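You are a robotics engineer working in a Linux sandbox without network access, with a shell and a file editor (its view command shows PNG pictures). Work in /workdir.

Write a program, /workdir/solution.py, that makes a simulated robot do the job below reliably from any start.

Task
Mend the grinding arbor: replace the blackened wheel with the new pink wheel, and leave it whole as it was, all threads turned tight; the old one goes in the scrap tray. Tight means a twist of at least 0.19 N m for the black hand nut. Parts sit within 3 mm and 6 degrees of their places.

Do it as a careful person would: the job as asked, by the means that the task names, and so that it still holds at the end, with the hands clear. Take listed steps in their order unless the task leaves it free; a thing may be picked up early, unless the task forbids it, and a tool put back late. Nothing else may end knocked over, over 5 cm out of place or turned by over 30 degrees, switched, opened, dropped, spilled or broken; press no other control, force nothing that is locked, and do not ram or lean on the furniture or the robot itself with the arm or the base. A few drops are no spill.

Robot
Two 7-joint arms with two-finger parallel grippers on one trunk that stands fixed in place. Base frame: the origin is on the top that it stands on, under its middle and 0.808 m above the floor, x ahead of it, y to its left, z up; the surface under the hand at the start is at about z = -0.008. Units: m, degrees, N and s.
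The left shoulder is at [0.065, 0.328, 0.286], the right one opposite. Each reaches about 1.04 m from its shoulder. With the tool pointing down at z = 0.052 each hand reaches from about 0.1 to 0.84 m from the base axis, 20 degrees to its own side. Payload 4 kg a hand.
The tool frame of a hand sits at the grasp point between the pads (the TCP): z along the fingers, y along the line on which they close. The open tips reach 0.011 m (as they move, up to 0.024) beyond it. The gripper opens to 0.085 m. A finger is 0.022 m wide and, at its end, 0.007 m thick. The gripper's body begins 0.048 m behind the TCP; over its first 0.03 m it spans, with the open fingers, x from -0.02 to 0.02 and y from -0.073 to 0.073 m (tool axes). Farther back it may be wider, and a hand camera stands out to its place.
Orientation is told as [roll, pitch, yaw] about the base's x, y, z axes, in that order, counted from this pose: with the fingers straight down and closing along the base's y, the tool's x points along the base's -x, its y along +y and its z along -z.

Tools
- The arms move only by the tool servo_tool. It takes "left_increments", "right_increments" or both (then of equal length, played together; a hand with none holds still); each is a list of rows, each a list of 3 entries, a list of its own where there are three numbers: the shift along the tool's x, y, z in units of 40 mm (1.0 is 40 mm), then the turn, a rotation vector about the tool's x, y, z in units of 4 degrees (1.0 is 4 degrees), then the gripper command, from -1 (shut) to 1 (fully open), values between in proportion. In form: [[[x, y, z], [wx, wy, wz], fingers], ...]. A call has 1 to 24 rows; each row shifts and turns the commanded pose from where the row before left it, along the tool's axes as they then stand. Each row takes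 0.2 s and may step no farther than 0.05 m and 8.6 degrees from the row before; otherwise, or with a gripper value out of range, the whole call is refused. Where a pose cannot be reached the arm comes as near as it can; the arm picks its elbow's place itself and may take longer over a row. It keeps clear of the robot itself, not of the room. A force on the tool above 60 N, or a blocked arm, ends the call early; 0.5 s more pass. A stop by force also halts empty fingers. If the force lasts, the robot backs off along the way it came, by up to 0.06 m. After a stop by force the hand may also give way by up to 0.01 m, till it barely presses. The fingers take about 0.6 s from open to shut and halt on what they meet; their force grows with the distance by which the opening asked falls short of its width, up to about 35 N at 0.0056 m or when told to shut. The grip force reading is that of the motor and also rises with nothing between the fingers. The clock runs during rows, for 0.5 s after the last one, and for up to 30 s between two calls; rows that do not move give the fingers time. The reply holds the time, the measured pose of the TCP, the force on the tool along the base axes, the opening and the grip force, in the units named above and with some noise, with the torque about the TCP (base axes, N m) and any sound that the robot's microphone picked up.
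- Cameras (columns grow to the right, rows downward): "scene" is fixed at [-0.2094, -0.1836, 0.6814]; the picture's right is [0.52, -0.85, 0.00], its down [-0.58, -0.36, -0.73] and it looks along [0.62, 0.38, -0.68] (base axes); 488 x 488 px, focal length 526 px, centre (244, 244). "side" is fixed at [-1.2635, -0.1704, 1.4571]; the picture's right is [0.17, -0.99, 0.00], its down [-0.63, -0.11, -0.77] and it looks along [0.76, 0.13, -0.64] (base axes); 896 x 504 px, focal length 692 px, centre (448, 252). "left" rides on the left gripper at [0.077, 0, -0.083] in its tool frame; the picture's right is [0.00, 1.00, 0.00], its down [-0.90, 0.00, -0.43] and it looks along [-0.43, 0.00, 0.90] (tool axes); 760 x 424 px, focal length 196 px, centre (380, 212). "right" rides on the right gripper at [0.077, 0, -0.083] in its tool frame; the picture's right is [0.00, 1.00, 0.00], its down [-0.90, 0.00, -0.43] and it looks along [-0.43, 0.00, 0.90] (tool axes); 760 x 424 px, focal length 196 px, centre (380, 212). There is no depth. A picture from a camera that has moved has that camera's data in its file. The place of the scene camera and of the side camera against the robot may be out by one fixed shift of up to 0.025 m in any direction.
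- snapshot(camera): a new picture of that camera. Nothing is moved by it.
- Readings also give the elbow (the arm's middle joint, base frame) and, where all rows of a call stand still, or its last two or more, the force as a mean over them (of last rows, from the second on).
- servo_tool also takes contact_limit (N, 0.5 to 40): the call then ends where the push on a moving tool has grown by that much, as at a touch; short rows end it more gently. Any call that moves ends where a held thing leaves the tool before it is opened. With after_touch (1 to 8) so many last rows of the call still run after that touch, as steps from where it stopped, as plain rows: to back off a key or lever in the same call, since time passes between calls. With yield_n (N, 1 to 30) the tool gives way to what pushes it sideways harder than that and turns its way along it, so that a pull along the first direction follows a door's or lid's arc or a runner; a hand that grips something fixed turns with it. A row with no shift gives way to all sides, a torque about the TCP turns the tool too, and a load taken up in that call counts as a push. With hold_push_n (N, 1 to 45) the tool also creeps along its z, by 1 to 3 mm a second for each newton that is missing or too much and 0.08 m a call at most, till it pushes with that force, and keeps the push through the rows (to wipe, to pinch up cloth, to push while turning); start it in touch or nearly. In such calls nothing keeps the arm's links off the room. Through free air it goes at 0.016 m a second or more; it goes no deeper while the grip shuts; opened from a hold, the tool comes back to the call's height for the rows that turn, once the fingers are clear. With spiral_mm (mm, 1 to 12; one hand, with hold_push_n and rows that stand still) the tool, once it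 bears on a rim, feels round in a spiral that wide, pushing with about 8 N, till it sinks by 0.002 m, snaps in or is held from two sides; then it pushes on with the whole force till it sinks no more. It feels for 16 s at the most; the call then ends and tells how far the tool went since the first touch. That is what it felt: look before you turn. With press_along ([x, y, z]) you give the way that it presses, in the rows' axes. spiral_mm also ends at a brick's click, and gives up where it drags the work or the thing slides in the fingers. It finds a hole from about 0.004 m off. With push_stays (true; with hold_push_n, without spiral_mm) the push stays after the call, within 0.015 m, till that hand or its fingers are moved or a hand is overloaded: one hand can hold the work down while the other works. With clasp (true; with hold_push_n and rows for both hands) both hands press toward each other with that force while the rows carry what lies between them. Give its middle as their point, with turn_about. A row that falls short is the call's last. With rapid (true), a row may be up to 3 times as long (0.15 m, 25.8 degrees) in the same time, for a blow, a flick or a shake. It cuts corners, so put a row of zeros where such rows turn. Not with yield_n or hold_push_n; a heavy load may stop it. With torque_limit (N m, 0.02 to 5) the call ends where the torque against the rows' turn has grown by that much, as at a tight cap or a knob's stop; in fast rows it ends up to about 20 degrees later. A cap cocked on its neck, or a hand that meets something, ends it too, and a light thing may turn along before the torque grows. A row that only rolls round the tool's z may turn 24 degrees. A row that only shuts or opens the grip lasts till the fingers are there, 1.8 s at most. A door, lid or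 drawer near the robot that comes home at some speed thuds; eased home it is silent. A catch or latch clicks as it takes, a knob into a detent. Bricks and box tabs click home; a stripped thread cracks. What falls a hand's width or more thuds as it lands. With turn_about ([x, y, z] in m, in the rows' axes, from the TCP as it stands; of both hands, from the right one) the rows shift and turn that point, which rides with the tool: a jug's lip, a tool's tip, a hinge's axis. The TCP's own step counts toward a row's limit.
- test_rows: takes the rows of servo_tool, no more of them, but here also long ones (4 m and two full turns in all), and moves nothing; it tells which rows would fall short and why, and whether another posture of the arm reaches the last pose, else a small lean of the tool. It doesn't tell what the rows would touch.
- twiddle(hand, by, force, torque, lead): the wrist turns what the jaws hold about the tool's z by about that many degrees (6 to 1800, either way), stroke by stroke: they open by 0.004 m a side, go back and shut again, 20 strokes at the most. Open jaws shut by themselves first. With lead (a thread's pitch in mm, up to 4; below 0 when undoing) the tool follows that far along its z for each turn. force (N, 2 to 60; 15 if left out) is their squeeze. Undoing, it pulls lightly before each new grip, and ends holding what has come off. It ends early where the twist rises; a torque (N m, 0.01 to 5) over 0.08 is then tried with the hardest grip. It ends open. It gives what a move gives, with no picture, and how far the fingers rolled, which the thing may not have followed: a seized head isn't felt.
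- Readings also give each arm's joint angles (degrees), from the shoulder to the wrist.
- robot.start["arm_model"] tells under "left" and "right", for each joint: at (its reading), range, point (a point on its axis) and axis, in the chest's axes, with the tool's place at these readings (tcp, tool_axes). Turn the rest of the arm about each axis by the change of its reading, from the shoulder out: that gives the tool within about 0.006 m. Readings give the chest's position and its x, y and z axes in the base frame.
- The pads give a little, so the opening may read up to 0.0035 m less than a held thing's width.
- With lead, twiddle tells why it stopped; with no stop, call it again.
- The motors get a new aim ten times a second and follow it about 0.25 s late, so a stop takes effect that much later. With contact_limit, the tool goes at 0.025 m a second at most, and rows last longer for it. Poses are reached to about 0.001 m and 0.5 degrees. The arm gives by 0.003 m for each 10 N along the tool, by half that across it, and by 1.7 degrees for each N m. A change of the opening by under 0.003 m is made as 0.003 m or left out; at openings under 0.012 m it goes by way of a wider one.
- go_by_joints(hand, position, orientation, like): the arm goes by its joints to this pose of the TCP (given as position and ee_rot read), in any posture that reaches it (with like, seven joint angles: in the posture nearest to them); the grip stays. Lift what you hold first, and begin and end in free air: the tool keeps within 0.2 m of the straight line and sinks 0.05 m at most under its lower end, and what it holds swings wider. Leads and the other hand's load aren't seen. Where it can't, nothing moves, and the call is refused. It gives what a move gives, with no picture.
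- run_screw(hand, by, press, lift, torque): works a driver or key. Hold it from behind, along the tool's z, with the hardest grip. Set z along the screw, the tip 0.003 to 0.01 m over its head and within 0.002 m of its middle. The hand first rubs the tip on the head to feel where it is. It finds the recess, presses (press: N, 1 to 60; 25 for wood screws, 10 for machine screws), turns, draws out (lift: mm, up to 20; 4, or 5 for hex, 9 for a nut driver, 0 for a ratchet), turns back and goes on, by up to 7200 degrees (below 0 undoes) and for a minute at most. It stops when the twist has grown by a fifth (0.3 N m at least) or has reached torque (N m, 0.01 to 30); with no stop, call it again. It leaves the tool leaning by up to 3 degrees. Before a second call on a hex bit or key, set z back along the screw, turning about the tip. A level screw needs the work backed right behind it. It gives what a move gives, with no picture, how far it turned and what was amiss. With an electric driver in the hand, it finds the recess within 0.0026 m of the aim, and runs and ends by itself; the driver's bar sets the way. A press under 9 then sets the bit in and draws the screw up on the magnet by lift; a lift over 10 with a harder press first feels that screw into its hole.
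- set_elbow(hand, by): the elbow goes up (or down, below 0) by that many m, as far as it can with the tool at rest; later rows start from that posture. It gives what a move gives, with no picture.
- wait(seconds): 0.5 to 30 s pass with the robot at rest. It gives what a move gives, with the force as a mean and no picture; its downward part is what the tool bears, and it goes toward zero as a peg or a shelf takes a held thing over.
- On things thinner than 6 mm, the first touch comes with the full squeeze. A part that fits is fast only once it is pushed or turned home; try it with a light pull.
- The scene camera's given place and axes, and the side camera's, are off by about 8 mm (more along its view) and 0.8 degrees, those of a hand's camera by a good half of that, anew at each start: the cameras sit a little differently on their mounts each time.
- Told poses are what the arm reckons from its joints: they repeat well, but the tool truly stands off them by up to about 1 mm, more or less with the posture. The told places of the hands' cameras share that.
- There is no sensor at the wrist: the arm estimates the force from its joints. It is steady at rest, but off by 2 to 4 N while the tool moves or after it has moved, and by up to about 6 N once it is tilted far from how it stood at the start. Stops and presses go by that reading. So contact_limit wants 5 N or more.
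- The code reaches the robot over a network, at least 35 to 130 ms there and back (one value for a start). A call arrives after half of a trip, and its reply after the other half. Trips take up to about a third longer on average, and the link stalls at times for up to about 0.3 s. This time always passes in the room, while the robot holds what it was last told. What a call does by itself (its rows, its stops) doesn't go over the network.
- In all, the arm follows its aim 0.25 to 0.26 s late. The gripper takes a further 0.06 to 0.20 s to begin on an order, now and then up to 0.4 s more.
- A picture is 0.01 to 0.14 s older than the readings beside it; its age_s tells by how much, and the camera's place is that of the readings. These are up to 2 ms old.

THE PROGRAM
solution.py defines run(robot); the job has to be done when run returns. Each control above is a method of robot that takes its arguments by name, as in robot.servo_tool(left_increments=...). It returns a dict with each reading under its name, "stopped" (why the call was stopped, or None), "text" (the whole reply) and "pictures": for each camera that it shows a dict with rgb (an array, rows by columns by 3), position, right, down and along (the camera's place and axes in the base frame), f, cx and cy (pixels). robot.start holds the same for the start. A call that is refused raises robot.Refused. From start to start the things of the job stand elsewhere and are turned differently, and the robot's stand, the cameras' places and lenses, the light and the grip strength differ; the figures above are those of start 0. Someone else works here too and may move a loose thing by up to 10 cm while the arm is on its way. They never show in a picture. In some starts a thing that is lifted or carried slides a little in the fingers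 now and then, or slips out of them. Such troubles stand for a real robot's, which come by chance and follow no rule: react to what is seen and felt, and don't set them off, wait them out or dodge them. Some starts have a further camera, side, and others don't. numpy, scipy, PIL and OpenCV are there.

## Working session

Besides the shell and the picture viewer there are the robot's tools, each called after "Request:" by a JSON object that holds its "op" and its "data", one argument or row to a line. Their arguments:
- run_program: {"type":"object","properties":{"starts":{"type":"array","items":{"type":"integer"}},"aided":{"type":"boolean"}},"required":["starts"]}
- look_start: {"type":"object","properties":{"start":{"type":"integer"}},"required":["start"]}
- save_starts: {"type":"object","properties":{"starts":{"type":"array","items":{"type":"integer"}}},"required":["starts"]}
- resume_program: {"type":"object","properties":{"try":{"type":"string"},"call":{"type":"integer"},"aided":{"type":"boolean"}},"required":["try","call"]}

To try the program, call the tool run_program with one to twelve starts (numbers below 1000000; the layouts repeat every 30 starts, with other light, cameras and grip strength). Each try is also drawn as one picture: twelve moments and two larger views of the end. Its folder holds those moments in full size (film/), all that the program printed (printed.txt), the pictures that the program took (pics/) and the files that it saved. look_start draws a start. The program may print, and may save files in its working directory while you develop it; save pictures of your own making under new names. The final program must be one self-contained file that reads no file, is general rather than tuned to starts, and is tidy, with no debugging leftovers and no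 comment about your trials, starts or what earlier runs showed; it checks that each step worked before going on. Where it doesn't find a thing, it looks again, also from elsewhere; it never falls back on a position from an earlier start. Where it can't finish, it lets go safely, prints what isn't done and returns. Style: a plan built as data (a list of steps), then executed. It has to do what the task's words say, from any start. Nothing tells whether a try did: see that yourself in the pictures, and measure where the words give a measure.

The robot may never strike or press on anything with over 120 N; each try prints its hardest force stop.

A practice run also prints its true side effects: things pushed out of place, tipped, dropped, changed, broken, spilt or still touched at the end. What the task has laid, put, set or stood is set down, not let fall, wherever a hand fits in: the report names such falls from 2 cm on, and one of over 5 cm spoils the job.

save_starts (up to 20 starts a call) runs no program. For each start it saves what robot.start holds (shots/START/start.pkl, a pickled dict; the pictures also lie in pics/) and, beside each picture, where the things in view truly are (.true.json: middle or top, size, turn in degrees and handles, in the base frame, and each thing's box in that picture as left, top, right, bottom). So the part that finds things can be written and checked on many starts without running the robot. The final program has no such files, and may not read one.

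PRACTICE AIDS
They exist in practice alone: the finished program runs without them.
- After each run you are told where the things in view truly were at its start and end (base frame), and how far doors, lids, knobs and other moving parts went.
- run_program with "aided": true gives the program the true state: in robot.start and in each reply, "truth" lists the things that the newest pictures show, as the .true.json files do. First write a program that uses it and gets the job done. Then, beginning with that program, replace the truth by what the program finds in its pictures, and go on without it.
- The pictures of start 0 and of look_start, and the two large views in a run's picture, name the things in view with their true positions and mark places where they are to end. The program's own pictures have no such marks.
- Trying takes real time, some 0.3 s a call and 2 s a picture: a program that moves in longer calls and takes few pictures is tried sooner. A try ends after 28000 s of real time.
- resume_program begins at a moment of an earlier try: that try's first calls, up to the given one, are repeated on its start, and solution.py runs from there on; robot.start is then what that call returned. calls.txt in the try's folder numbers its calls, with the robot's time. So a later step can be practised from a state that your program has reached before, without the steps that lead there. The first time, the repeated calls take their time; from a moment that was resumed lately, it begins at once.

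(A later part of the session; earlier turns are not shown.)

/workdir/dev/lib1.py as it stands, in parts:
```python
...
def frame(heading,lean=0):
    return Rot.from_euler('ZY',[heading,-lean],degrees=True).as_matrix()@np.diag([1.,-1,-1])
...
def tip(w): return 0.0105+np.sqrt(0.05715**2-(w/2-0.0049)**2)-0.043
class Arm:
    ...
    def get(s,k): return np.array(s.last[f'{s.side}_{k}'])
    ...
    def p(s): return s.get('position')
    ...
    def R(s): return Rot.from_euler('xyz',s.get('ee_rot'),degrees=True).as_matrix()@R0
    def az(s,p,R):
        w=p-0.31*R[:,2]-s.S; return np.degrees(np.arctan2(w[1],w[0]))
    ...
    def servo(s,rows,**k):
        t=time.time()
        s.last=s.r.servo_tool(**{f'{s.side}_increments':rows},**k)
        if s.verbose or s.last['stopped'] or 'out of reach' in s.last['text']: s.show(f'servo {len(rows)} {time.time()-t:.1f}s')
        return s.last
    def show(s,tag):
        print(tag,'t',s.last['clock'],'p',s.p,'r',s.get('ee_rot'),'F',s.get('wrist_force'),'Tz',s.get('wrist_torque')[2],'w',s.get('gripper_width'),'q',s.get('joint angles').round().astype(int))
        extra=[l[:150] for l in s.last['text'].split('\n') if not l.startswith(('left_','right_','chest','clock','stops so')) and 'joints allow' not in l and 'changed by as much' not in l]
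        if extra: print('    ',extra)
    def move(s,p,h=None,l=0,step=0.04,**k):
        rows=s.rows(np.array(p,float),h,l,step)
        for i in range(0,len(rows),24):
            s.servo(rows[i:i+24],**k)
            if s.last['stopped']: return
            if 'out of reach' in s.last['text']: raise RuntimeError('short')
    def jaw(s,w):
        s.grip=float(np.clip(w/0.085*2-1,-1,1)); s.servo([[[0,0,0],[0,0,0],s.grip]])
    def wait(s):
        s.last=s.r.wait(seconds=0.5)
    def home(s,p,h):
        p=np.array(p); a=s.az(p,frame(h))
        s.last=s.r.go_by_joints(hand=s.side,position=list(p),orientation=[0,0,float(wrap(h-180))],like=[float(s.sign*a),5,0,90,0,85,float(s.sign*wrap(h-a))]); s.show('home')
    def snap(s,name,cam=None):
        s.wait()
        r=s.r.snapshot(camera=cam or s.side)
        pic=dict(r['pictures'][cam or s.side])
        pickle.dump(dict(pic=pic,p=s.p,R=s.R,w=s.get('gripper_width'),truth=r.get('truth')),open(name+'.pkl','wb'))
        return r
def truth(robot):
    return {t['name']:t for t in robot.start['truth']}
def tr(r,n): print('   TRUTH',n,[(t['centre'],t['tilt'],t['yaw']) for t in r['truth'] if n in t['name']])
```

```bash
cd /workdir
tail -3 runs/007_start0/calls.txt; cat dev/lib1.py > solution.py; cat >> solution.py <<'E'
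def run(robot):
    c=np.array([0.35,0.151]); z0=-0.008
    a=Arm(robot,'left'); a.wait()
    P=lambda xy,z: np.array([xy[0],xy[1],z0+z])
    H=a.az(P(c,0.2),frame(0)); R=frame(H)
    a.last=robot.set_elbow(hand='left',by=0.3)
    spots={'pink':(0.479,0.352),'spacer':(0.49,0.201),'green':(0.36,0.391),'flange':(0.42,0.27),'nut':(0.3307,0.28)}
    off={'pink':(1,0),'spacer':(0,1),'green':(-1,0),'flange':(1,0),'nut':(0,0)}
    parts={'nut':(0.036,0.1005,0.016),'flange':(0.042,0.088,0.012),'green':(0.056,0.076,0.012),'spacer':(0.036,0.062,0.014),'pink':(0.056,0.042,0.02)}
    for n,s in spots.items():
        d,zb,h=parts[n]
        for k in range(3):
            a.jaw(d+0.016); a.move(P(s,0.16),H); r=a.snap('x'); s=[t['centre'] for t in r['truth'] if n in t['name']][0]
            a.move(P(s,0.06),H); a.move(P(s,0.0015+tip(d)),H,step=0.02); a.jaw(0)
            a.move(P(s,0.16),H); a.move(P(c,0.16),H)
            if a.get('gripper_width')>0.02: break
        q=c+(R@[off[n][0]/1000,off[n][1]/1000,0])[:2]
        a.move(P(q,0.122+tip(d)),H); tr(a.snap('over_'+n),n); a.show('over')
        a.move(P(q,zb+tip(d)-0.002),H,step=0.005,contact_limit=10); tr(a.snap('on_'+n),n); a.show('on')
        if n=='nut': break
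        a.jaw(d+0.016); a.move(P(c,0.16),H); tr(a.snap('done_'+n),n)
    a.move(P(c,0.122+tip(d)),H); a.move(P(c,0.122+tip(d)),H+90); a.last=robot.set_elbow(hand='left',by=0.3)
    a.move(P(c,0.122+tip(d)),H+90)
    a.move(P(c,0.1+tip(d)),H+90,step=0.002,contact_limit=6); z=a.p[2]
    for k in range(14):
        a.jaw(0)
        a.servo([[[0,0,0],[0,0,22.5/4],-1]]*8,torque_limit=0.5,**({'hold_push_n':5} if k<2 else {})); a.show(f'stroke')
        if a.last['stopped'] or k<3: tr(a.snap('s'),'nut')
        if a.last['stopped'] and k>8: break
        a.jaw(0.046)
        a.servo([[[0,0,0],[0,0,-22.5/4],a.grip]]*8)
        a.move(P(c,z-z0-0.00085*(k+1)),H+90)
    print('MARK'); a.wait(); a.show('rest')
E
```

```text
340 461.6 s servo_tool
341 462.7 s wait
342 462.8 s snapshot
```

Request:
{"op": "resume_program", "data": {
  "try": "006_start0",
  "call": 235,
  "aided": true
}}

```text
start 0: the program ran to its end; ended at 577 s after 179 calls; force stops 0; side effects: none; picture: runs/008_start0/film.png
truly, at the start (base frame, m): pink wheel middle [0.479, 0.352, 0.002], turned 48.0 degrees; thin green wheel middle [0.35, 0.151, 0.074], turned -133.0 degrees; steel flange middle [0.35, 0.151, 0.086], turned -133.0 degrees; black hand nut middle [0.35, 0.151, 0.101], turned -133.0 degrees; blackened wheel middle [0.35, 0.151, 0.044], turned -133.0 degrees; scrap top [0.219, -0.072, -0.004], turned -136.0 degrees; leaflet middle [0.496, -0.113, 0.125], turned -132.0 degrees; coarse blue wheel middle [0.577, 0.309, 0.0], turned -133.0 degrees; scrap tray middle [0.219, -0.072, 0.007], turned -136.0 degrees
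truly, at the end (base frame, m): pink wheel middle [0.35, 0.151, 0.044], turned 48.0 degrees; wide brass spacer middle [0.35, 0.151, 0.061], turned -132.0 degrees; thin green wheel middle [0.35, 0.151, 0.074], turned -132.0 degrees; steel flange middle [0.35, 0.151, 0.086], turned -133.0 degrees; black hand nut middle [0.35, 0.151, 0.101], turned -121.0 degrees; blackened wheel middle [0.218, -0.072, 0.006], turned -132.0 degrees; scrap top [0.219, -0.072, -0.004], turned -136.0 degrees; scrap tray middle [0.219, -0.072, 0.007], turned -136.0 degrees; leaflet middle [0.496, -0.113, 0.125], turned -132.0 degrees; coarse blue wheel middle [0.577, 0.309, 0.0], turned -133.0 degrees
8.1] F [-2.6  0.4  1.2] Tz 0.05 w 0.0353 q [  5  24 -34 121  20  40  70]
   TRUTH nut [([0.35, 0.151, 0.109], 0, 62.0)]
stroke t 467.0 p [0.3496 0.1508 0.1246] r [-0.2  0.4 57.9] F [-2.8 -3.2  0.9] Tz 0.08 w 0.0353 q [ -7  30 -53 120  34  45  56]
stroke t 476.7 p [0.3497 0.1508 0.1232] r [-0.2 -0.1 57.9] F [-2.4 -1.   0.7] Tz 0.2 w 0.0353 q [ -7  31 -53 120  35  45  54]
stroke t 485.7 p [0.3495 0.1504 0.1228] r [-0.2  0.  58. ] F [-2.9 -0.9  0.9] Tz -0.03 w 0.0353 q [ -7  31 -53 120  35  45  54]
stroke t 496.2 p [0.3494 0.1508 0.1218] r [-0.3  0.2 57.7] F [-3.  -0.5  1.2] Tz -0.08 w 0.0353 q [ -7  31 -53 121  35  45  54]
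stroke t 508.2 p [0.3495 0.1506 0.1211] r [-0.1  0.1 57.7] F [-0.4 -3.3  1. ] Tz -0.02 w 0.0353 q [ -7  31 -53 120  35  45  54]
stroke t 517.0 p [0.3498 0.1512 0.12  ] r [-0.4  0.1 58.2] F [-2.  0.  0.] Tz -0.03 w 0.0353 q [ -7  31 -53 121  36  45  53]
stroke t 526.1 p [0.3498 0.1508 0.1196] r [-0.1  0.2 57.7] F [-2.9 -0.1  0.9] Tz 0.06 w 0.0353 q [ -7  32 -53 120  36  45  54]
stroke t 536.1 p [0.3498 0.1513 0.1186] r [-0.4 -0.1 58.5] F [-0.3  0.2 -0.3] Tz -0.04 w 0.0353 q [ -7  31 -53 121  36  45  53]
stroke t 545.3 p [0.3498 0.1514 0.1177] r [-0.3  0.4 58.2] F [-1.5 -1.  -0.2] Tz 0.3 w 0.0353 q [ -8  32 -53 121  36  45  53]
servo 8 1.3s t 552.4 p [0.3492 0.1515 0.1161] r [  -0.6   -0.2 -137.2] F [0.4 2.3 0.3] Tz -0.15 w 0.0353 q [ 80  37  70 123 -44  53 -26]
     ['stopped in row 2 (left hand): the torque grew by the amount asked; the commanded pose is now the measured one']
stroke t 552.4 p [0.3492 0.1515 0.1161] r [  -0.6   -0.2 -137.2] F [0.4 2.3 0.3] Tz -0.15 w 0.0353 q [ 80  37  70 123 -44  53 -26]
     ['stopped in row 2 (left hand): the torque grew by the amount asked; the commanded pose is now the measured one']
   TRUTH nut [([0.35, 0.151, 0.101], 0, -117.0)]
servo 8 3.2s t 567.1 p [0.3492 0.1512 0.1159] r [  0.1  -0.1 156.6] F [1.7 1.1 1. ] Tz -0.15 w 0.0353 q [ 60  24  38 123 -23  40  17]
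     ['stopped in row 4 (left hand): the torque grew by the amount asked; the commanded pose is now the measured one']
stroke t 567.1 p [0.3492 0.1512 0.1159] r [  0.1  -0.1 156.6] F [1.7 1.1 1. ] Tz -0.15 w 0.0353 q [ 60  24  38 123 -23  40  17]
     ['stopped in row 4 (left hand): the torque grew by the amount asked; the commanded pose is now the measured one']
   TRUTH nut [([0.35, 0.151, 0.101], 0, -121.0)]
MARK
rest t 577.2 p [0.3494 0.1515 0.1156] r [   0.1   -0.7 -121.9] F [1.6 1.  0.4] Tz 0.06 w 0.0459 q [ 84  47  84 124 -54  64 -29]
```

```bash
cd /workdir; d=$(ls -d runs/* | tail -1); echo $d; grep -v ^servo $d/printed.txt | sed 's/ q .*//' | cut -c1-200 | head -42; tail -1 $d/calls.txt
```

```text
runs/008_start0
   TRUTH pink [([0.35, 0.15, 0.122], 0, 48.0)]
over t 332.6 p [0.3497 0.1498 0.134 ] r [ -0.1   0.1 148.1] F [ 1.2  1.5 -0.2] Tz -0.04 w 0.0555
   TRUTH pink [([0.35, 0.15, 0.099], 1, 48.0)]
on t 335.9 p [0.3498 0.15   0.1108] r [ -0.1   0.1 148.1] F [ 0.5  1.5 -0.2] Tz -0.06 w 0.0555
   TRUTH pink [([0.35, 0.151, 0.044], 0, 47.0)]
   TRUTH spacer [([0.35, 0.15, 0.119], 0, -132.0)]
over t 351.2 p [0.3496 0.1504 0.1368] r [  0.   -0.3 148.4] F [-0.1  0.7  0.1] Tz -0.01 w 0.036
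   TRUTH spacer [([0.35, 0.151, 0.095], 1, -132.0)]
on t 354.4 p [0.3496 0.1512 0.1128] r [  0.1  -0.1 147.9] F [ 0.2  3.6 -0.6] Tz -0.06 w 0.036
   TRUTH spacer [([0.35, 0.151, 0.061], 0, -132.0)]
   TRUTH green [([0.349, 0.151, 0.119], 0, -132.0)]
over t 372.7 p [0.3488 0.1506 0.1344] r [ -0.1   0.  148.5] F [ 0.3  0.2 -0.8] Tz -0.05 w 0.0555
   TRUTH green [([0.35, 0.151, 0.074], 0, -132.0)]
on t 376.8 p [0.3494 0.1511 0.0895] r [ -0.1   0.  148.5] F [0.  0.7 1. ] Tz 0.26 w 0.0555
   TRUTH green [([0.35, 0.151, 0.074], 0, -132.0)]
   TRUTH flange [([0.352, 0.151, 0.119], 0, -133.0)]
over t 392.8 p [0.3522 0.1505 0.1369] r [  0.2   0.2 148.4] F [ 0.9  0.8 -0.9] Tz 0.05 w 0.0418
   TRUTH flange [([0.35, 0.151, 0.086], 0, -133.0)]
on t 396.5 p [0.35   0.1511 0.1043] r [  0.   -0.4 148.4] F [-0.4  1.1  0.6] Tz 0.12 w 0.0418
   TRUTH flange [([0.35, 0.151, 0.086], 0, -133.0)]
   TRUTH nut [([0.35, 0.152, 0.12], 0, 147.0)]
over t 413.3 p [0.3505 0.1521 0.1372] r [ -0.1  -0.1 148.1] F [ 0.2  1.2 -0.6] Tz -0.08 w 0.0357
   TRUTH nut [([0.35, 0.151, 0.111], 0, 147.0)]
on t 416.1 p [0.35   0.1508 0.1279] r [ -0.1  -0.1 148. ] F [1.  1.  0.9] Tz 0.05 w 0.0357
stroke t 431.2 p [0.3491 0.1504 0.1267] r [ 0.   0.  58.3] F [-3.4  1.1  7.7] Tz 0.13 w 0.0353
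   TRUTH nut [([0.35, 0.151, 0.11], 0, 60.0)]
stroke t 444.0 p [0.3497 0.1516 0.1259] r [ 0.4  0.4 57.9] F [0.4 2.1 4.8] Tz -0.03 w 0.0353
   TRUTH nut [([0.35, 0.151, 0.109], 0, -119.0)]
stroke t 455.3 p [0.3497 0.1508 0.1253] r [-0.2  0.3 58.1] F [-2.6  0.4  1.2] Tz 0.05 w 0.0353
   TRUTH nut [([0.35, 0.151, 0.109], 0, 62.0)]
stroke t 467.0 p [0.3496 0.1508 0.1246] r [-0.2  0.4 57.9] F [-2.8 -3.2  0.9] Tz 0.08 w 0.0353
stroke t 476.7 p [0.3497 0.1508 0.1232] r [-0.2 -0.1 57.9] F [-2.4 -1.   0.7] Tz 0.2 w 0.0353
stroke t 485.7 p [0.3495 0.1504 0.1228] r [-0.2  0.  58. ] F [-2.9 -0.9  0.9] Tz -0.03 w 0.0353
stroke t 496.2 p [0.3494 0.1508 0.1218] r [-0.3  0.2 57.7] F [-3.  -0.5  1.2] Tz -0.08 w 0.0353
stroke t 508.2 p [0.3495 0.1506 0.1211] r [-0.1  0.1 57.7] F [-0.4 -3.3  1. ] Tz -0.02 w 0.0353
stroke t 517.0 p [0.3498 0.1512 0.12  ] r [-0.4  0.1 58.2] F [-2.  0.  0.] Tz -0.03 w 0.0353
stroke t 526.1 p [0.3498 0.1508 0.1196] r [-0.1  0.2 57.7] F [-2.9 -0.1  0.9] Tz 0.06 w 0.0353
stroke t 536.1 p [0.3498 0.1513 0.1186] r [-0.4 -0.1 58.5] F [-0.3  0.2 -0.3] Tz -0.04 w 0.0353
stroke t 545.3 p [0.3498 0.1514 0.1177] r [-0.3  0.4 58.2] F [-1.5 -1.  -0.2] Tz 0.3 w 0.0353
     ['stopped in row 2 (left hand): the torque grew by the amount asked; the commanded pose is now the measured one']
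stroke t 552.4 p [0.3492 0.1515 0.1161] r [  -0.6   -0.2 -137.2] F [0.4 2.3 0.3] Tz -0.15 w 0.0353
     ['stopped in row 2 (left hand): the torque grew by the amount asked; the commanded pose is now the measured one']
414 577.2 s wait
```

```bash
cd /workdir
cat dev/lib1.py > solution.py; cat >> solution.py <<'E'
def run(robot):
    c=np.array([0.35,0.151]); z0=-0.008
    a=Arm(robot,'left'); a.wait(); a.grip=0.08
    def tz(tag):
        v=[]
        for i in range(2):
            a.wait(); v.append(a.get('wrist_torque')[2])
        print(tag,np.array(v),a.get('ee_rot')[2],a.get('wrist_force'),a.get('grasp_force'),[l for l in a.last['text'].split('\n') if 'sound' in l or 'torque' in l and 'mean' in l])
    tz('open')
    for rep in range(2):
        a.jaw(0); tz('shut')
        for k in range(4):
            a.servo([[[0,0,0],[0,0,(1,1,2,6)[k]/4],-1]]); tz('turn')
        a.jaw(0.046); tz('open')
    tr(a.snap('s'),'nut')
    a.verbose=True
    a.jaw(0); a.servo([[[0,0,0],[0,0,20/4],-1]]*7); tz('long'); a.verbose=False; a.jaw(0.046); tz('open')
    tr(a.snap('s'),'nut')
    a.last=robot.twiddle(hand='left',by=90,force=30,torque=0.3,lead=1.75); a.show('twiddle'); tr(a.snap('s'),'nut')
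    tz('open'); a.jaw(0); tz('shut')
    for k in range(8):
        a.servo([[[0,0,0],[0,0,-1/4],-1]]); tz('undo')
    tr(a.snap('s'),'nut')
E
```

```text
(no output)
```

Request:
{"op": "resume_program", "data": {
  "try": "008_start0",
  "call": 414,
  "aided": true
}}

```text
start 0: the program ran to its end; ended at 669 s after 84 calls; force stops 3, the hardest at 73 N; side effects: none; picture: runs/009_start0/film.png
truly, at the start (base frame, m): pink wheel middle [0.479, 0.352, 0.002], turned 48.0 degrees; thin green wheel middle [0.35, 0.151, 0.074], turned -133.0 degrees; steel flange middle [0.35, 0.151, 0.086], turned -133.0 degrees; black hand nut middle [0.35, 0.151, 0.101], turned -133.0 degrees; blackened wheel middle [0.35, 0.151, 0.044], turned -133.0 degrees; scrap top [0.219, -0.072, -0.004], turned -136.0 degrees; leaflet middle [0.496, -0.113, 0.125], turned -132.0 degrees; coarse blue wheel middle [0.577, 0.309, 0.0], turned -133.0 degrees; scrap tray middle [0.219, -0.072, 0.007], turned -136.0 degrees
truly, at the end (base frame, m): pink wheel middle [0.35, 0.151, 0.044], turned 51.0 degrees; wide brass spacer middle [0.35, 0.151, 0.061], turned -129.0 degrees; thin green wheel middle [0.36, 0.391, -0.002], turned -132.0 degrees; steel flange middle [0.441, 0.296, -0.002], turned -133.0 degrees; black hand nut middle [0.351, 0.236, 0.0], turned 126.0 degrees; blackened wheel middle [0.218, -0.072, 0.006], turned -132.0 degrees; scrap top [0.219, -0.072, -0.004], turned -136.0 degrees; scrap tray middle [0.219, -0.072, 0.007], turned -136.0 degrees; leaflet middle [0.496, -0.113, 0.125], turned -132.0 degrees; coarse blue wheel middle [0.577, 0.309, 0.0], turned -133.0 degrees
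open [0.24 0.23] -38.9 [-3.2 -1.9  3.6] 0.2 []
shut [0.01 0.02] -38.9 [ 1.7 -0.5  0.7] 28.3 []
turn [0.03 0.02] -39.9 [ 1.1 -0.8  0.5] 28.5 []
turn [0.05 0.03] -40.9 [ 1.  -0.1  1.1] 28.0 []
turn [0.1  0.09] -42.9 [1.3 0.9 1.4] 27.6 []
turn [0.09 0.09] -48.7 [ 0.6  0.9 -0.6] 28.2 []
open [0.07 0.08] -48.7 [ 0.6  0.9 -0.6] 0.1 []
shut [0.07 0.06] -48.7 [ 0.6  1.  -0.6] 25.8 []
turn [0.1 0.1] -49.7 [ 0.2  0.6 -0.3] 25.9 []
turn [0.13 0.11] -50.7 [0.8 1.2 0.6] 26.0 []
turn [0. 0.] -52.7 [-0.2  1.5  0.8] 26.2 []
turn [-0.18 -0.19] -58.7 [ 1.1 -0.8  0. ] 26.5 []
open [-0.17 -0.19] -58.7 [ 1.  -0.7  0. ] 0.1 []
   TRUTH nut [([0.351, 0.236, 0.0], 0, 126.0)]
servo 1 0.7s t 623.1 p [0.3203 0.0885 0.0466] r [  0.3  -3.4 -58.7] F [ 1.  -0.8  0.1] Tz -0.18 w 0.0 q [  4  47 -57 125  66  42 133]
servo 7 4.0s t 627.8 p [0.3194 0.0898 0.0467] r [   3.1   -1.4 -120.2] F [1.2 0.5 1.5] Tz 0.11 w 0.0 q [   3  103 -116  125   89  117  175]
     ['left hand out of reach, approached as far as the arm can: row 4 (row 4: joint 6, 7 at its end (1 is at the shoulder); short by 0.001 m and 19.0 degree']
long [0.11 0.11] -120.2 [1.2 0.4 1.6] 28.0 []
open [0.11 0.1 ] -120.2 [1.2 0.5 1.5] 0.0 []
   TRUTH nut [([0.351, 0.236, 0.0], 0, 126.0)]
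twiddle t 637.0 p [0.3194 0.0898 0.0467] r [   3.1   -1.4 -120.2] F [1.2 0.4 1.6] Tz 0.14 w 0.0 q [   3  103 -116  125   89  117  175]
     ['fingers rolled: 0.0', 'strokes: 0', 'stopped: the jaws are shut, and hold nothing']
   TRUTH nut [([0.351, 0.236, 0.0], 0, 126.0)]
open [0.13 0.12] -120.2 [1.1 0.5 1.5] 27.1 []
shut [0.1  0.13] -120.2 [1.1 0.4 1.7] 27.6 []
undo [0.18 0.18] -119.2 [0.2 1.1 0.2] 27.1 []
undo [0.08 0.09] -118.2 [ 1.   0.8 -0.3] 27.2 []
undo [0.1  0.11] -117.2 [ 1.   0.8 -0.5] 27.6 []
undo [0.06 0.05] -116.2 [1.8 0.9 0.9] 27.1 []
undo [0.11 0.11] -115.2 [ 2.   0.9 -0.1] 27.0 []
undo [0.01 0.03] -114.3 [2.  1.  0.2] 26.9 []
undo [0. 0.] -113.3 [1.8 0.8 0.1] 27.2 []
undo [-0.03  0.  ] -112.3 [1.4 1.  1.1] 27.1 []
   TRUTH nut [([0.351, 0.236, 0.0], 0, 126.0)]
```

```bash
cd /workdir; d=$(ls -d runs/* | tail -1); echo $d; sed 's/ q .*//' $d/printed.txt | cut -c1-200 | head -3
```

```text
runs/009_start0
open [0.24 0.23] -38.9 [-3.2 -1.9  3.6] 0.2 []
shut [0.01 0.02] -38.9 [ 1.7 -0.5  0.7] 28.3 []
turn [0.03 0.02] -39.9 [ 1.1 -0.8  0.5] 28.5 []
```

```bash
cd /workdir; cat dev/lib1.py > solution.py; cat >> solution.py <<'E'
def run(robot):
    T=truth(robot); c=np.array(T['black hand nut']['centre']); z0=T['blackened wheel']['foot_top_z'][0]-0.042
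    a=Arm(robot,'left')
    P=lambda xy,z: np.array([xy[0],xy[1],z0+z])
    b=Arm(robot,'right'); b.home([0.33,-0.33,0.42],90); b.snap('park')
    a.home([0.36,0.25,0.40],-90); a.snap('survey')
    H=a.az(P(c,0.2),frame(0))
    for i,(z,t) in enumerate([(0.25,-120),(0.15,-120),(0.15,-40),(0.15,40),(0.15,120),(0.25,120)]):
        a.move(P(c,z),H+t); a.snap(f'cal{i}')
    a.jaw(0.05); a.move(P(c,0.15),H+60);a.last=robot.set_elbow(hand='left',by=0.3)
    a.move(P(c,0.1035+tip(0.036)),H+60,step=0.01)
    def tz():
        a.wait(); return float(a.get('wrist_torque')[2])
    def ramp(tag,steps):
        v=[tz()]; a.jaw(0); v.append(tz()); g=a.get('grasp_force')
        for s in steps:
            a.servo([[[0,0,0],[0,0,s/4],-1]]); v.append(tz())
        a.jaw(0.046); v.append(tz())
        print(tag,g,v,[t['yaw'] for t in a.snap('s')['truth'] if 'nut' in t['name']])
    ramp('undo',[-0.4]*8+[-20])
    ramp('do',[10,10,10,2,2,2])
    ramp('do',[2,2])
    ramp('do',[20,20,20])
    ramp('do',[4])
    ramp('do',[4])
    ramp('undo',[-0.4]*8+[-20,-20])
    a.last=robot.twiddle(hand='left',by=90,force=30,torque=0.3,lead=1.75); a.show('twiddle'); tr(a.snap('s'),'nut')
    ramp('undo',[-0.4]*8)
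    ramp('undo',[-20,-20,-20])
    ramp('loose do',[4]);ramp('loose do',[4]);ramp('loose do',[4])
E
```

```text
(no output)
```

Request:
{"op": "run_program", "data": {
  "starts": [1,2,12],
  "aided": true
}}

```text
start 1: the program ran to its end; ended at 226 s after 207 calls; force stops 0; side effects: none; picture: runs/010_start1/film.png
truly, at the start (base frame, m): pink wheel middle [0.659, -0.081, 0.004], turned 62.0 degrees; thin green wheel middle [0.538, -0.055, 0.076], turned 171.0 degrees; steel flange middle [0.538, -0.055, 0.088], turned 171.0 degrees; black hand nut middle [0.538, -0.055, 0.103], turned 171.0 degrees; blackened wheel middle [0.538, -0.055, 0.046], turned 171.0 degrees; scrap top [0.255, 0.034, -0.002], turned -173.0 degrees; leaflet middle [0.489, -0.281, 0.127], turned 165.0 degrees; scrap tray middle [0.255, 0.034, 0.009], turned -173.0 degrees
truly, at the end (base frame, m): pink wheel middle [0.659, -0.081, 0.004], turned 62.0 degrees; thin green wheel middle [0.538, -0.055, 0.076], turned 171.0 degrees; steel flange middle [0.538, -0.055, 0.088], turned 171.0 degrees; black hand nut middle [0.538, -0.055, 0.103], turned -134.0 degrees; blackened wheel middle [0.538, -0.055, 0.046], turned 171.0 degrees; scrap top [0.255, 0.034, -0.002], turned -173.0 degrees; leaflet middle [0.489, -0.281, 0.127], turned 165.0 degrees; coarse blue wheel middle [0.796, -0.157, 0.002], turned 171.0 degrees; scrap tray middle [0.255, 0.034, 0.009], turned -173.0 degrees
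home t 4.2 p [ 0.33   -0.3298  0.4195] r [ -0.1  -0.1 -90. ] F [-0.1  0.5  0.5] Tz -0.1 w 0.0852 q [-9 -6 -8 91 -1 95 91]
home t 10.1 p [0.3598 0.25   0.4   ] r [-0.2  0.  90.1] F [-0.4 -0.9  0.1] Tz -0.1 w 0.0852 q [  4   0 -10  90   0  90  75]
undo 37.9 [-0.14, -0.14, -0.36, -0.36, -0.39, -0.37, -0.4, -0.4, -0.29, -0.22, -0.26, -0.05] [-167.0]
do 37.8 [-0.06, -0.04, 0.28, 0.33, 0.25, 0.24, 0.26, 0.37, 0.02] [171.0]
do 37.7 [0.02, -0.06, 0.32, 0.38, -0.08] [171.0]
do 38.1 [-0.08, -0.15, 0.07, 0.37, 0.12, -0.05] [171.0]
do 38.3 [-0.05, -0.05, 0.42, -0.04] [171.0]
do 37.5 [-0.04, -0.03, 0.37, -0.03] [171.0]
undo 38.1 [-0.03, -0.05, -0.24, -0.34, -0.47, -0.43, -0.47, -0.4, -0.4, -0.37, -0.1, -0.02, -0.11] [-149.0]
twiddle t 164.0 p [ 0.5384 -0.054   0.1211] r [  0.2   0.1 125.7] F [-0.1  0.4  0.2] Tz 0.0 w 0.0536 q [38 50  0 63  0 67 16]
     ['fingers rolled: 21.0', 'strokes: 2', 'stopped: the twist at the wrist rose to the torque asked for']
   TRUTH nut [([0.538, -0.055, 0.103], 0, 176.0)]
undo 37.8 [-0.01, 0.0, 0.0, -0.22, -0.33, -0.29, -0.36, -0.34, -0.37, -0.32, -0.05] [178.0]
undo 38.2 [-0.06, -0.04, -0.09, -0.03, 0.12, 0.07] [-122.0]
loose do 37.9 [0.07, 0.08, -0.14, -0.16] [-126.0]
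loose do 37.7 [-0.16, -0.13, -0.09, -0.09] [-130.0]
loose do 37.5 [-0.09, -0.08, -0.18, -0.18] [-134.0]

start 2: the program ran to its end; ended at 231 s after 207 calls; force stops 0; side effects: none; picture: runs/010_start2/film.png
truly, at the start (base frame, m): pink wheel middle [0.834, 0.144, 0.006], turned -16.0 degrees; wide brass spacer middle [0.577, -0.01, 0.065], turned 179.0 degrees; thin green wheel middle [0.577, -0.01, 0.078], turned 179.0 degrees; steel flange middle [0.577, -0.01, 0.09], turned 179.0 degrees; black hand nut middle [0.577, -0.01, 0.105], turned 179.0 degrees; blackened wheel middle [0.577, -0.01, 0.048], turned 179.0 degrees; scrap top [0.372, -0.075, 0.0], turned 167.0 degrees; scrap tray middle [0.372, -0.075, 0.011], turned 167.0 degrees; leaflet middle [0.661, -0.321, 0.129], turned 176.0 degrees
truly, at the end (base frame, m): pink wheel middle [0.834, 0.144, 0.006], turned -16.0 degrees; wide brass spacer middle [0.577, -0.01, 0.065], turned 179.0 degrees; thin green wheel middle [0.577, -0.01, 0.078], turned 179.0 degrees; steel flange middle [0.577, -0.01, 0.09], turned 179.0 degrees; black hand nut middle [0.577, -0.01, 0.105], turned -126.0 degrees; blackened wheel middle [0.577, -0.01, 0.048], turned 179.0 degrees; scrap top [0.372, -0.075, 0.0], turned 167.0 degrees; scrap tray middle [0.372, -0.075, 0.011], turned 167.0 degrees; coarse blue wheel middle [0.846, -0.072, 0.004], turned 179.0 degrees; leaflet middle [0.661, -0.321, 0.129], turned 176.0 degrees
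home t 3.6 p [ 0.3297 -0.3302  0.4194] r [  0.    0.1 -90.1] F [ 0.4 -0.3  0.5] Tz 0.03 w 0.0851 q [-8 -6 -6 91 -1 94 91]
home t 9.7 p [0.3598 0.2501 0.3997] r [ 0.  -0.2 89.9] F [ 1.2  0.  -0.9] Tz 0.04 w 0.0851 q [ 6  0 -9 90  0 91 75]
undo 36.6 [-0.03, -0.04, -0.07, -0.27, -0.3, -0.32, -0.27, -0.27, -0.27, -0.29, -0.19, 0.01] [-157.0]
do 35.4 [0.03, 0.03, 0.29, 0.31, 0.27, 0.4, 0.28, 0.33, 0.03] [179.0]
do 36.1 [0.04, 0.07, 0.44, 0.44, 0.13] [179.0]
do 35.3 [0.12, 0.13, 0.21, 0.21, 0.3, 0.0] [179.0]
do 35.7 [-0.01, -0.02, 0.44, -0.02] [179.0]
do 35.3 [-0.01, -0.01, 0.55, 0.06] [179.0]
undo 35.8 [0.06, 0.09, -0.11, -0.1, -0.17, -0.2, -0.17, -0.17, -0.14, -0.06, -0.2, -0.01, -0.04] [-144.0]
twiddle t 167.4 p [ 0.5773 -0.0107  0.1232] r [  0.1   0.  133.6] F [ 1.6 -1.8 -1.5] Tz 0.07 w 0.0536 q [ 29  52 -10  60   9  68   8]
     ['fingers rolled: 21.0', 'strokes: 2', 'stopped: the twist at the wrist rose to the torque asked for']
   TRUTH nut [([0.577, -0.01, 0.105], 0, -177.0)]
undo 36.2 [0.07, 0.09, 0.09, -0.15, -0.3, -0.24, -0.18, -0.33, -0.31, -0.28, 0.02] [-174.0]
undo 35.4 [0.03, 0.03, 0.01, 0.09, 0.04, 0.05] [-114.0]
loose do 35.6 [0.06, 0.02, 0.07, 0.09] [-118.0]
loose do 35.9 [0.1, 0.09, 0.19, 0.09] [-122.0]
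loose do 35.7 [0.09, 0.06, 0.07, 0.02] [-126.0]

start 12: the program ran to its end; ended at 215 s after 207 calls; force stops 0; side effects: none; picture: runs/010_start12/film.png
truly, at the start (base frame, m): pink wheel middle [0.746, -0.025, 0.007], turned 10.0 degrees; wide brass spacer middle [0.565, 0.011, 0.066], turned -177.0 degrees; thin green wheel middle [0.565, 0.011, 0.079], turned -177.0 degrees; steel flange middle [0.565, 0.011, 0.091], turned -177.0 degrees; black hand nut middle [0.565, 0.011, 0.106], turned -177.0 degrees; blackened wheel middle [0.565, 0.011, 0.049], turned -177.0 degrees; scrap top [0.361, -0.052, 0.001], turned 169.0 degrees; scrap tray middle [0.361, -0.052, 0.012], turned 169.0 degrees; leaflet middle [0.558, -0.328, 0.13], turned -167.0 degrees
truly, at the end (base frame, m): pink wheel middle [0.746, -0.025, 0.007], turned 10.0 degrees; wide brass spacer middle [0.565, 0.011, 0.066], turned -177.0 degrees; thin green wheel middle [0.565, 0.011, 0.079], turned -177.0 degrees; steel flange middle [0.565, 0.011, 0.091], turned -177.0 degrees; black hand nut middle [0.565, 0.011, 0.106], turned -127.0 degrees; blackened wheel middle [0.565, 0.011, 0.049], turned -177.0 degrees; scrap top [0.361, -0.052, 0.001], turned 169.0 degrees; scrap tray middle [0.361, -0.052, 0.012], turned 169.0 degrees; coarse blue wheel middle [0.838, -0.036, 0.005], turned -177.0 degrees; leaflet middle [0.558, -0.328, 0.13], turned -167.0 degrees
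home t 3.5 p [ 0.3295 -0.3298  0.4196] r [  0.   0. -90.] F [-0.3  0.7 -1.1] Tz 0.03 w 0.0852 q [-7 -6 -6 91 -1 94 91]
home t 9.0 p [0.3601 0.2498 0.3995] r [ 0.  0. 90.] F [ 1.2  0.5 -1.3] Tz -0.07 w 0.0852 q [  5   0 -10  90   0  90  75]
undo 39.9 [0.04, 0.09, 0.08, -0.12, -0.21, -0.16, -0.18, -0.12, -0.16, -0.24, -0.13, -0.04] [-155.0]
do 39.7 [-0.04, -0.05, 0.21, 0.16, 0.33, 0.32, 0.32, 0.27, -0.02] [-177.0]
do 39.3 [-0.02, 0.21, 0.4, 0.44, 0.05] [-177.0]
do 38.8 [0.05, 0.06, 0.32, 0.33, 0.49, 0.02] [-177.0]
do 40.1 [0.02, -0.03, 0.5, 0.01] [-177.0]
do 40.0 [0.01, -0.01, 0.53, 0.18] [-177.0]
undo 38.9 [0.18, 0.18, 0.18, -0.02, -0.13, -0.07, -0.12, -0.1, -0.13, -0.14, 0.21, -0.03, 0.06] [-135.0]
twiddle t 154.8 p [0.5656 0.0115 0.1245] r [  0.2   0.2 157.4] F [ 2.6  2.8 -0.2] Tz 0.08 w 0.0536 q [ 32  48  -1  67   0  65 -10]
     ['fingers rolled: 31.0', 'strokes: 2', 'stopped: the twist at the wrist rose to the torque asked for']
   TRUTH nut [([0.565, 0.011, 0.106], 0, -175.0)]
undo 39.7 [0.08, 0.08, -0.14, -0.08, -0.07, -0.13, -0.19, -0.19, -0.18, -0.2, 0.14] [-174.0]
undo 39.2 [0.14, 0.14, 0.09, -0.01, 0.05, 0.01] [-115.0]
loose do 39.0 [0.01, 0.01, -0.01, -0.02] [-119.0]
loose do 39.4 [-0.02, -0.02, -0.06, -0.08] [-123.0]
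loose do 40.0 [-0.08, -0.08, -0.1, -0.11] [-127.0]
```

```bash
cd /workdir; ls runs
```

```text
003_start0
004_start0
005_start0
006_start0
007_start0
008_start0
009_start0
010_start1
010_start12
010_start2
```

```bash
cd /workdir
cat > dev/data.py <<'E'
import json,pickle,glob,numpy as np
def load(s):
    st=pickle.load(open(f'/workdir/shots/{s}/start.pkl','rb'))
    T={}
    for f in glob.glob(f'/workdir/shots/{s}/pics/*.true.json'):
        for t in json.load(open(f))['things']: T[t['name']]=t
    return st,T
E
cat > /tmp/o.py <<'E'
import sys; sys.path.insert(0,'/workdir/dev')
from data import *
import cv2
from PIL import Image
def proj(P,X):
    v=(X-P['position'])@np.column_stack([P['right'],P['down'],P['along']])
    return (v[...,:2]/np.maximum(v[...,2:],1e-3)*P['f']+[P['cx']-.5,P['cy']-.5]).astype(np.float32)
rows=[]
for s in [4,8,12,19]:
    st,T=load(s); row=[]
    x,y=np.meshgrid(np.arange(0,1.1,0.0025),np.arange(0.6,-0.5,-0.0025))
    X=np.stack([x,y,x*0+0.01],-1)
    for c in ['scene','left','right']:
        P=st['pictures'][c]; uv=proj(P,X); im=cv2.remap(P['rgb'],uv,None,cv2.INTER_LINEAR).astype(float)
        m=(im.sum(-1)>0)&(x>0.15)&(x<0.6)&(abs(y)<0.25)
        row.append(np.clip(im/np.median(im[m],0)*150,0,255))
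    # leaflet
    L=T['leaflet']; a=np.radians(L['yaw']); u=np.array([np.cos(a),np.sin(a),0]); n=np.array([-u[1],u[0],0])
    A,B=np.meshgrid(np.linspace(-0.25,0.25,440),np.linspace(0.25,-0.25,440))
    up=n*np.cos(np.radians(56))+np.array([0,0,np.sin(np.radians(56))])
    X=np.array(L['centre'])+A[...,None]*u+B[...,None]*up
    P=st['pictures']['scene']; row.append(cv2.remap(P['rgb'],proj(P,X),None,cv2.INTER_LINEAR))
    rows.append(np.hstack(row))
Image.fromarray(np.vstack(rows).astype(np.uint8)).resize((1500,1500)).save('/tmp/a.png')
E
python3 /tmp/o.py
```

```text
(no output)
```

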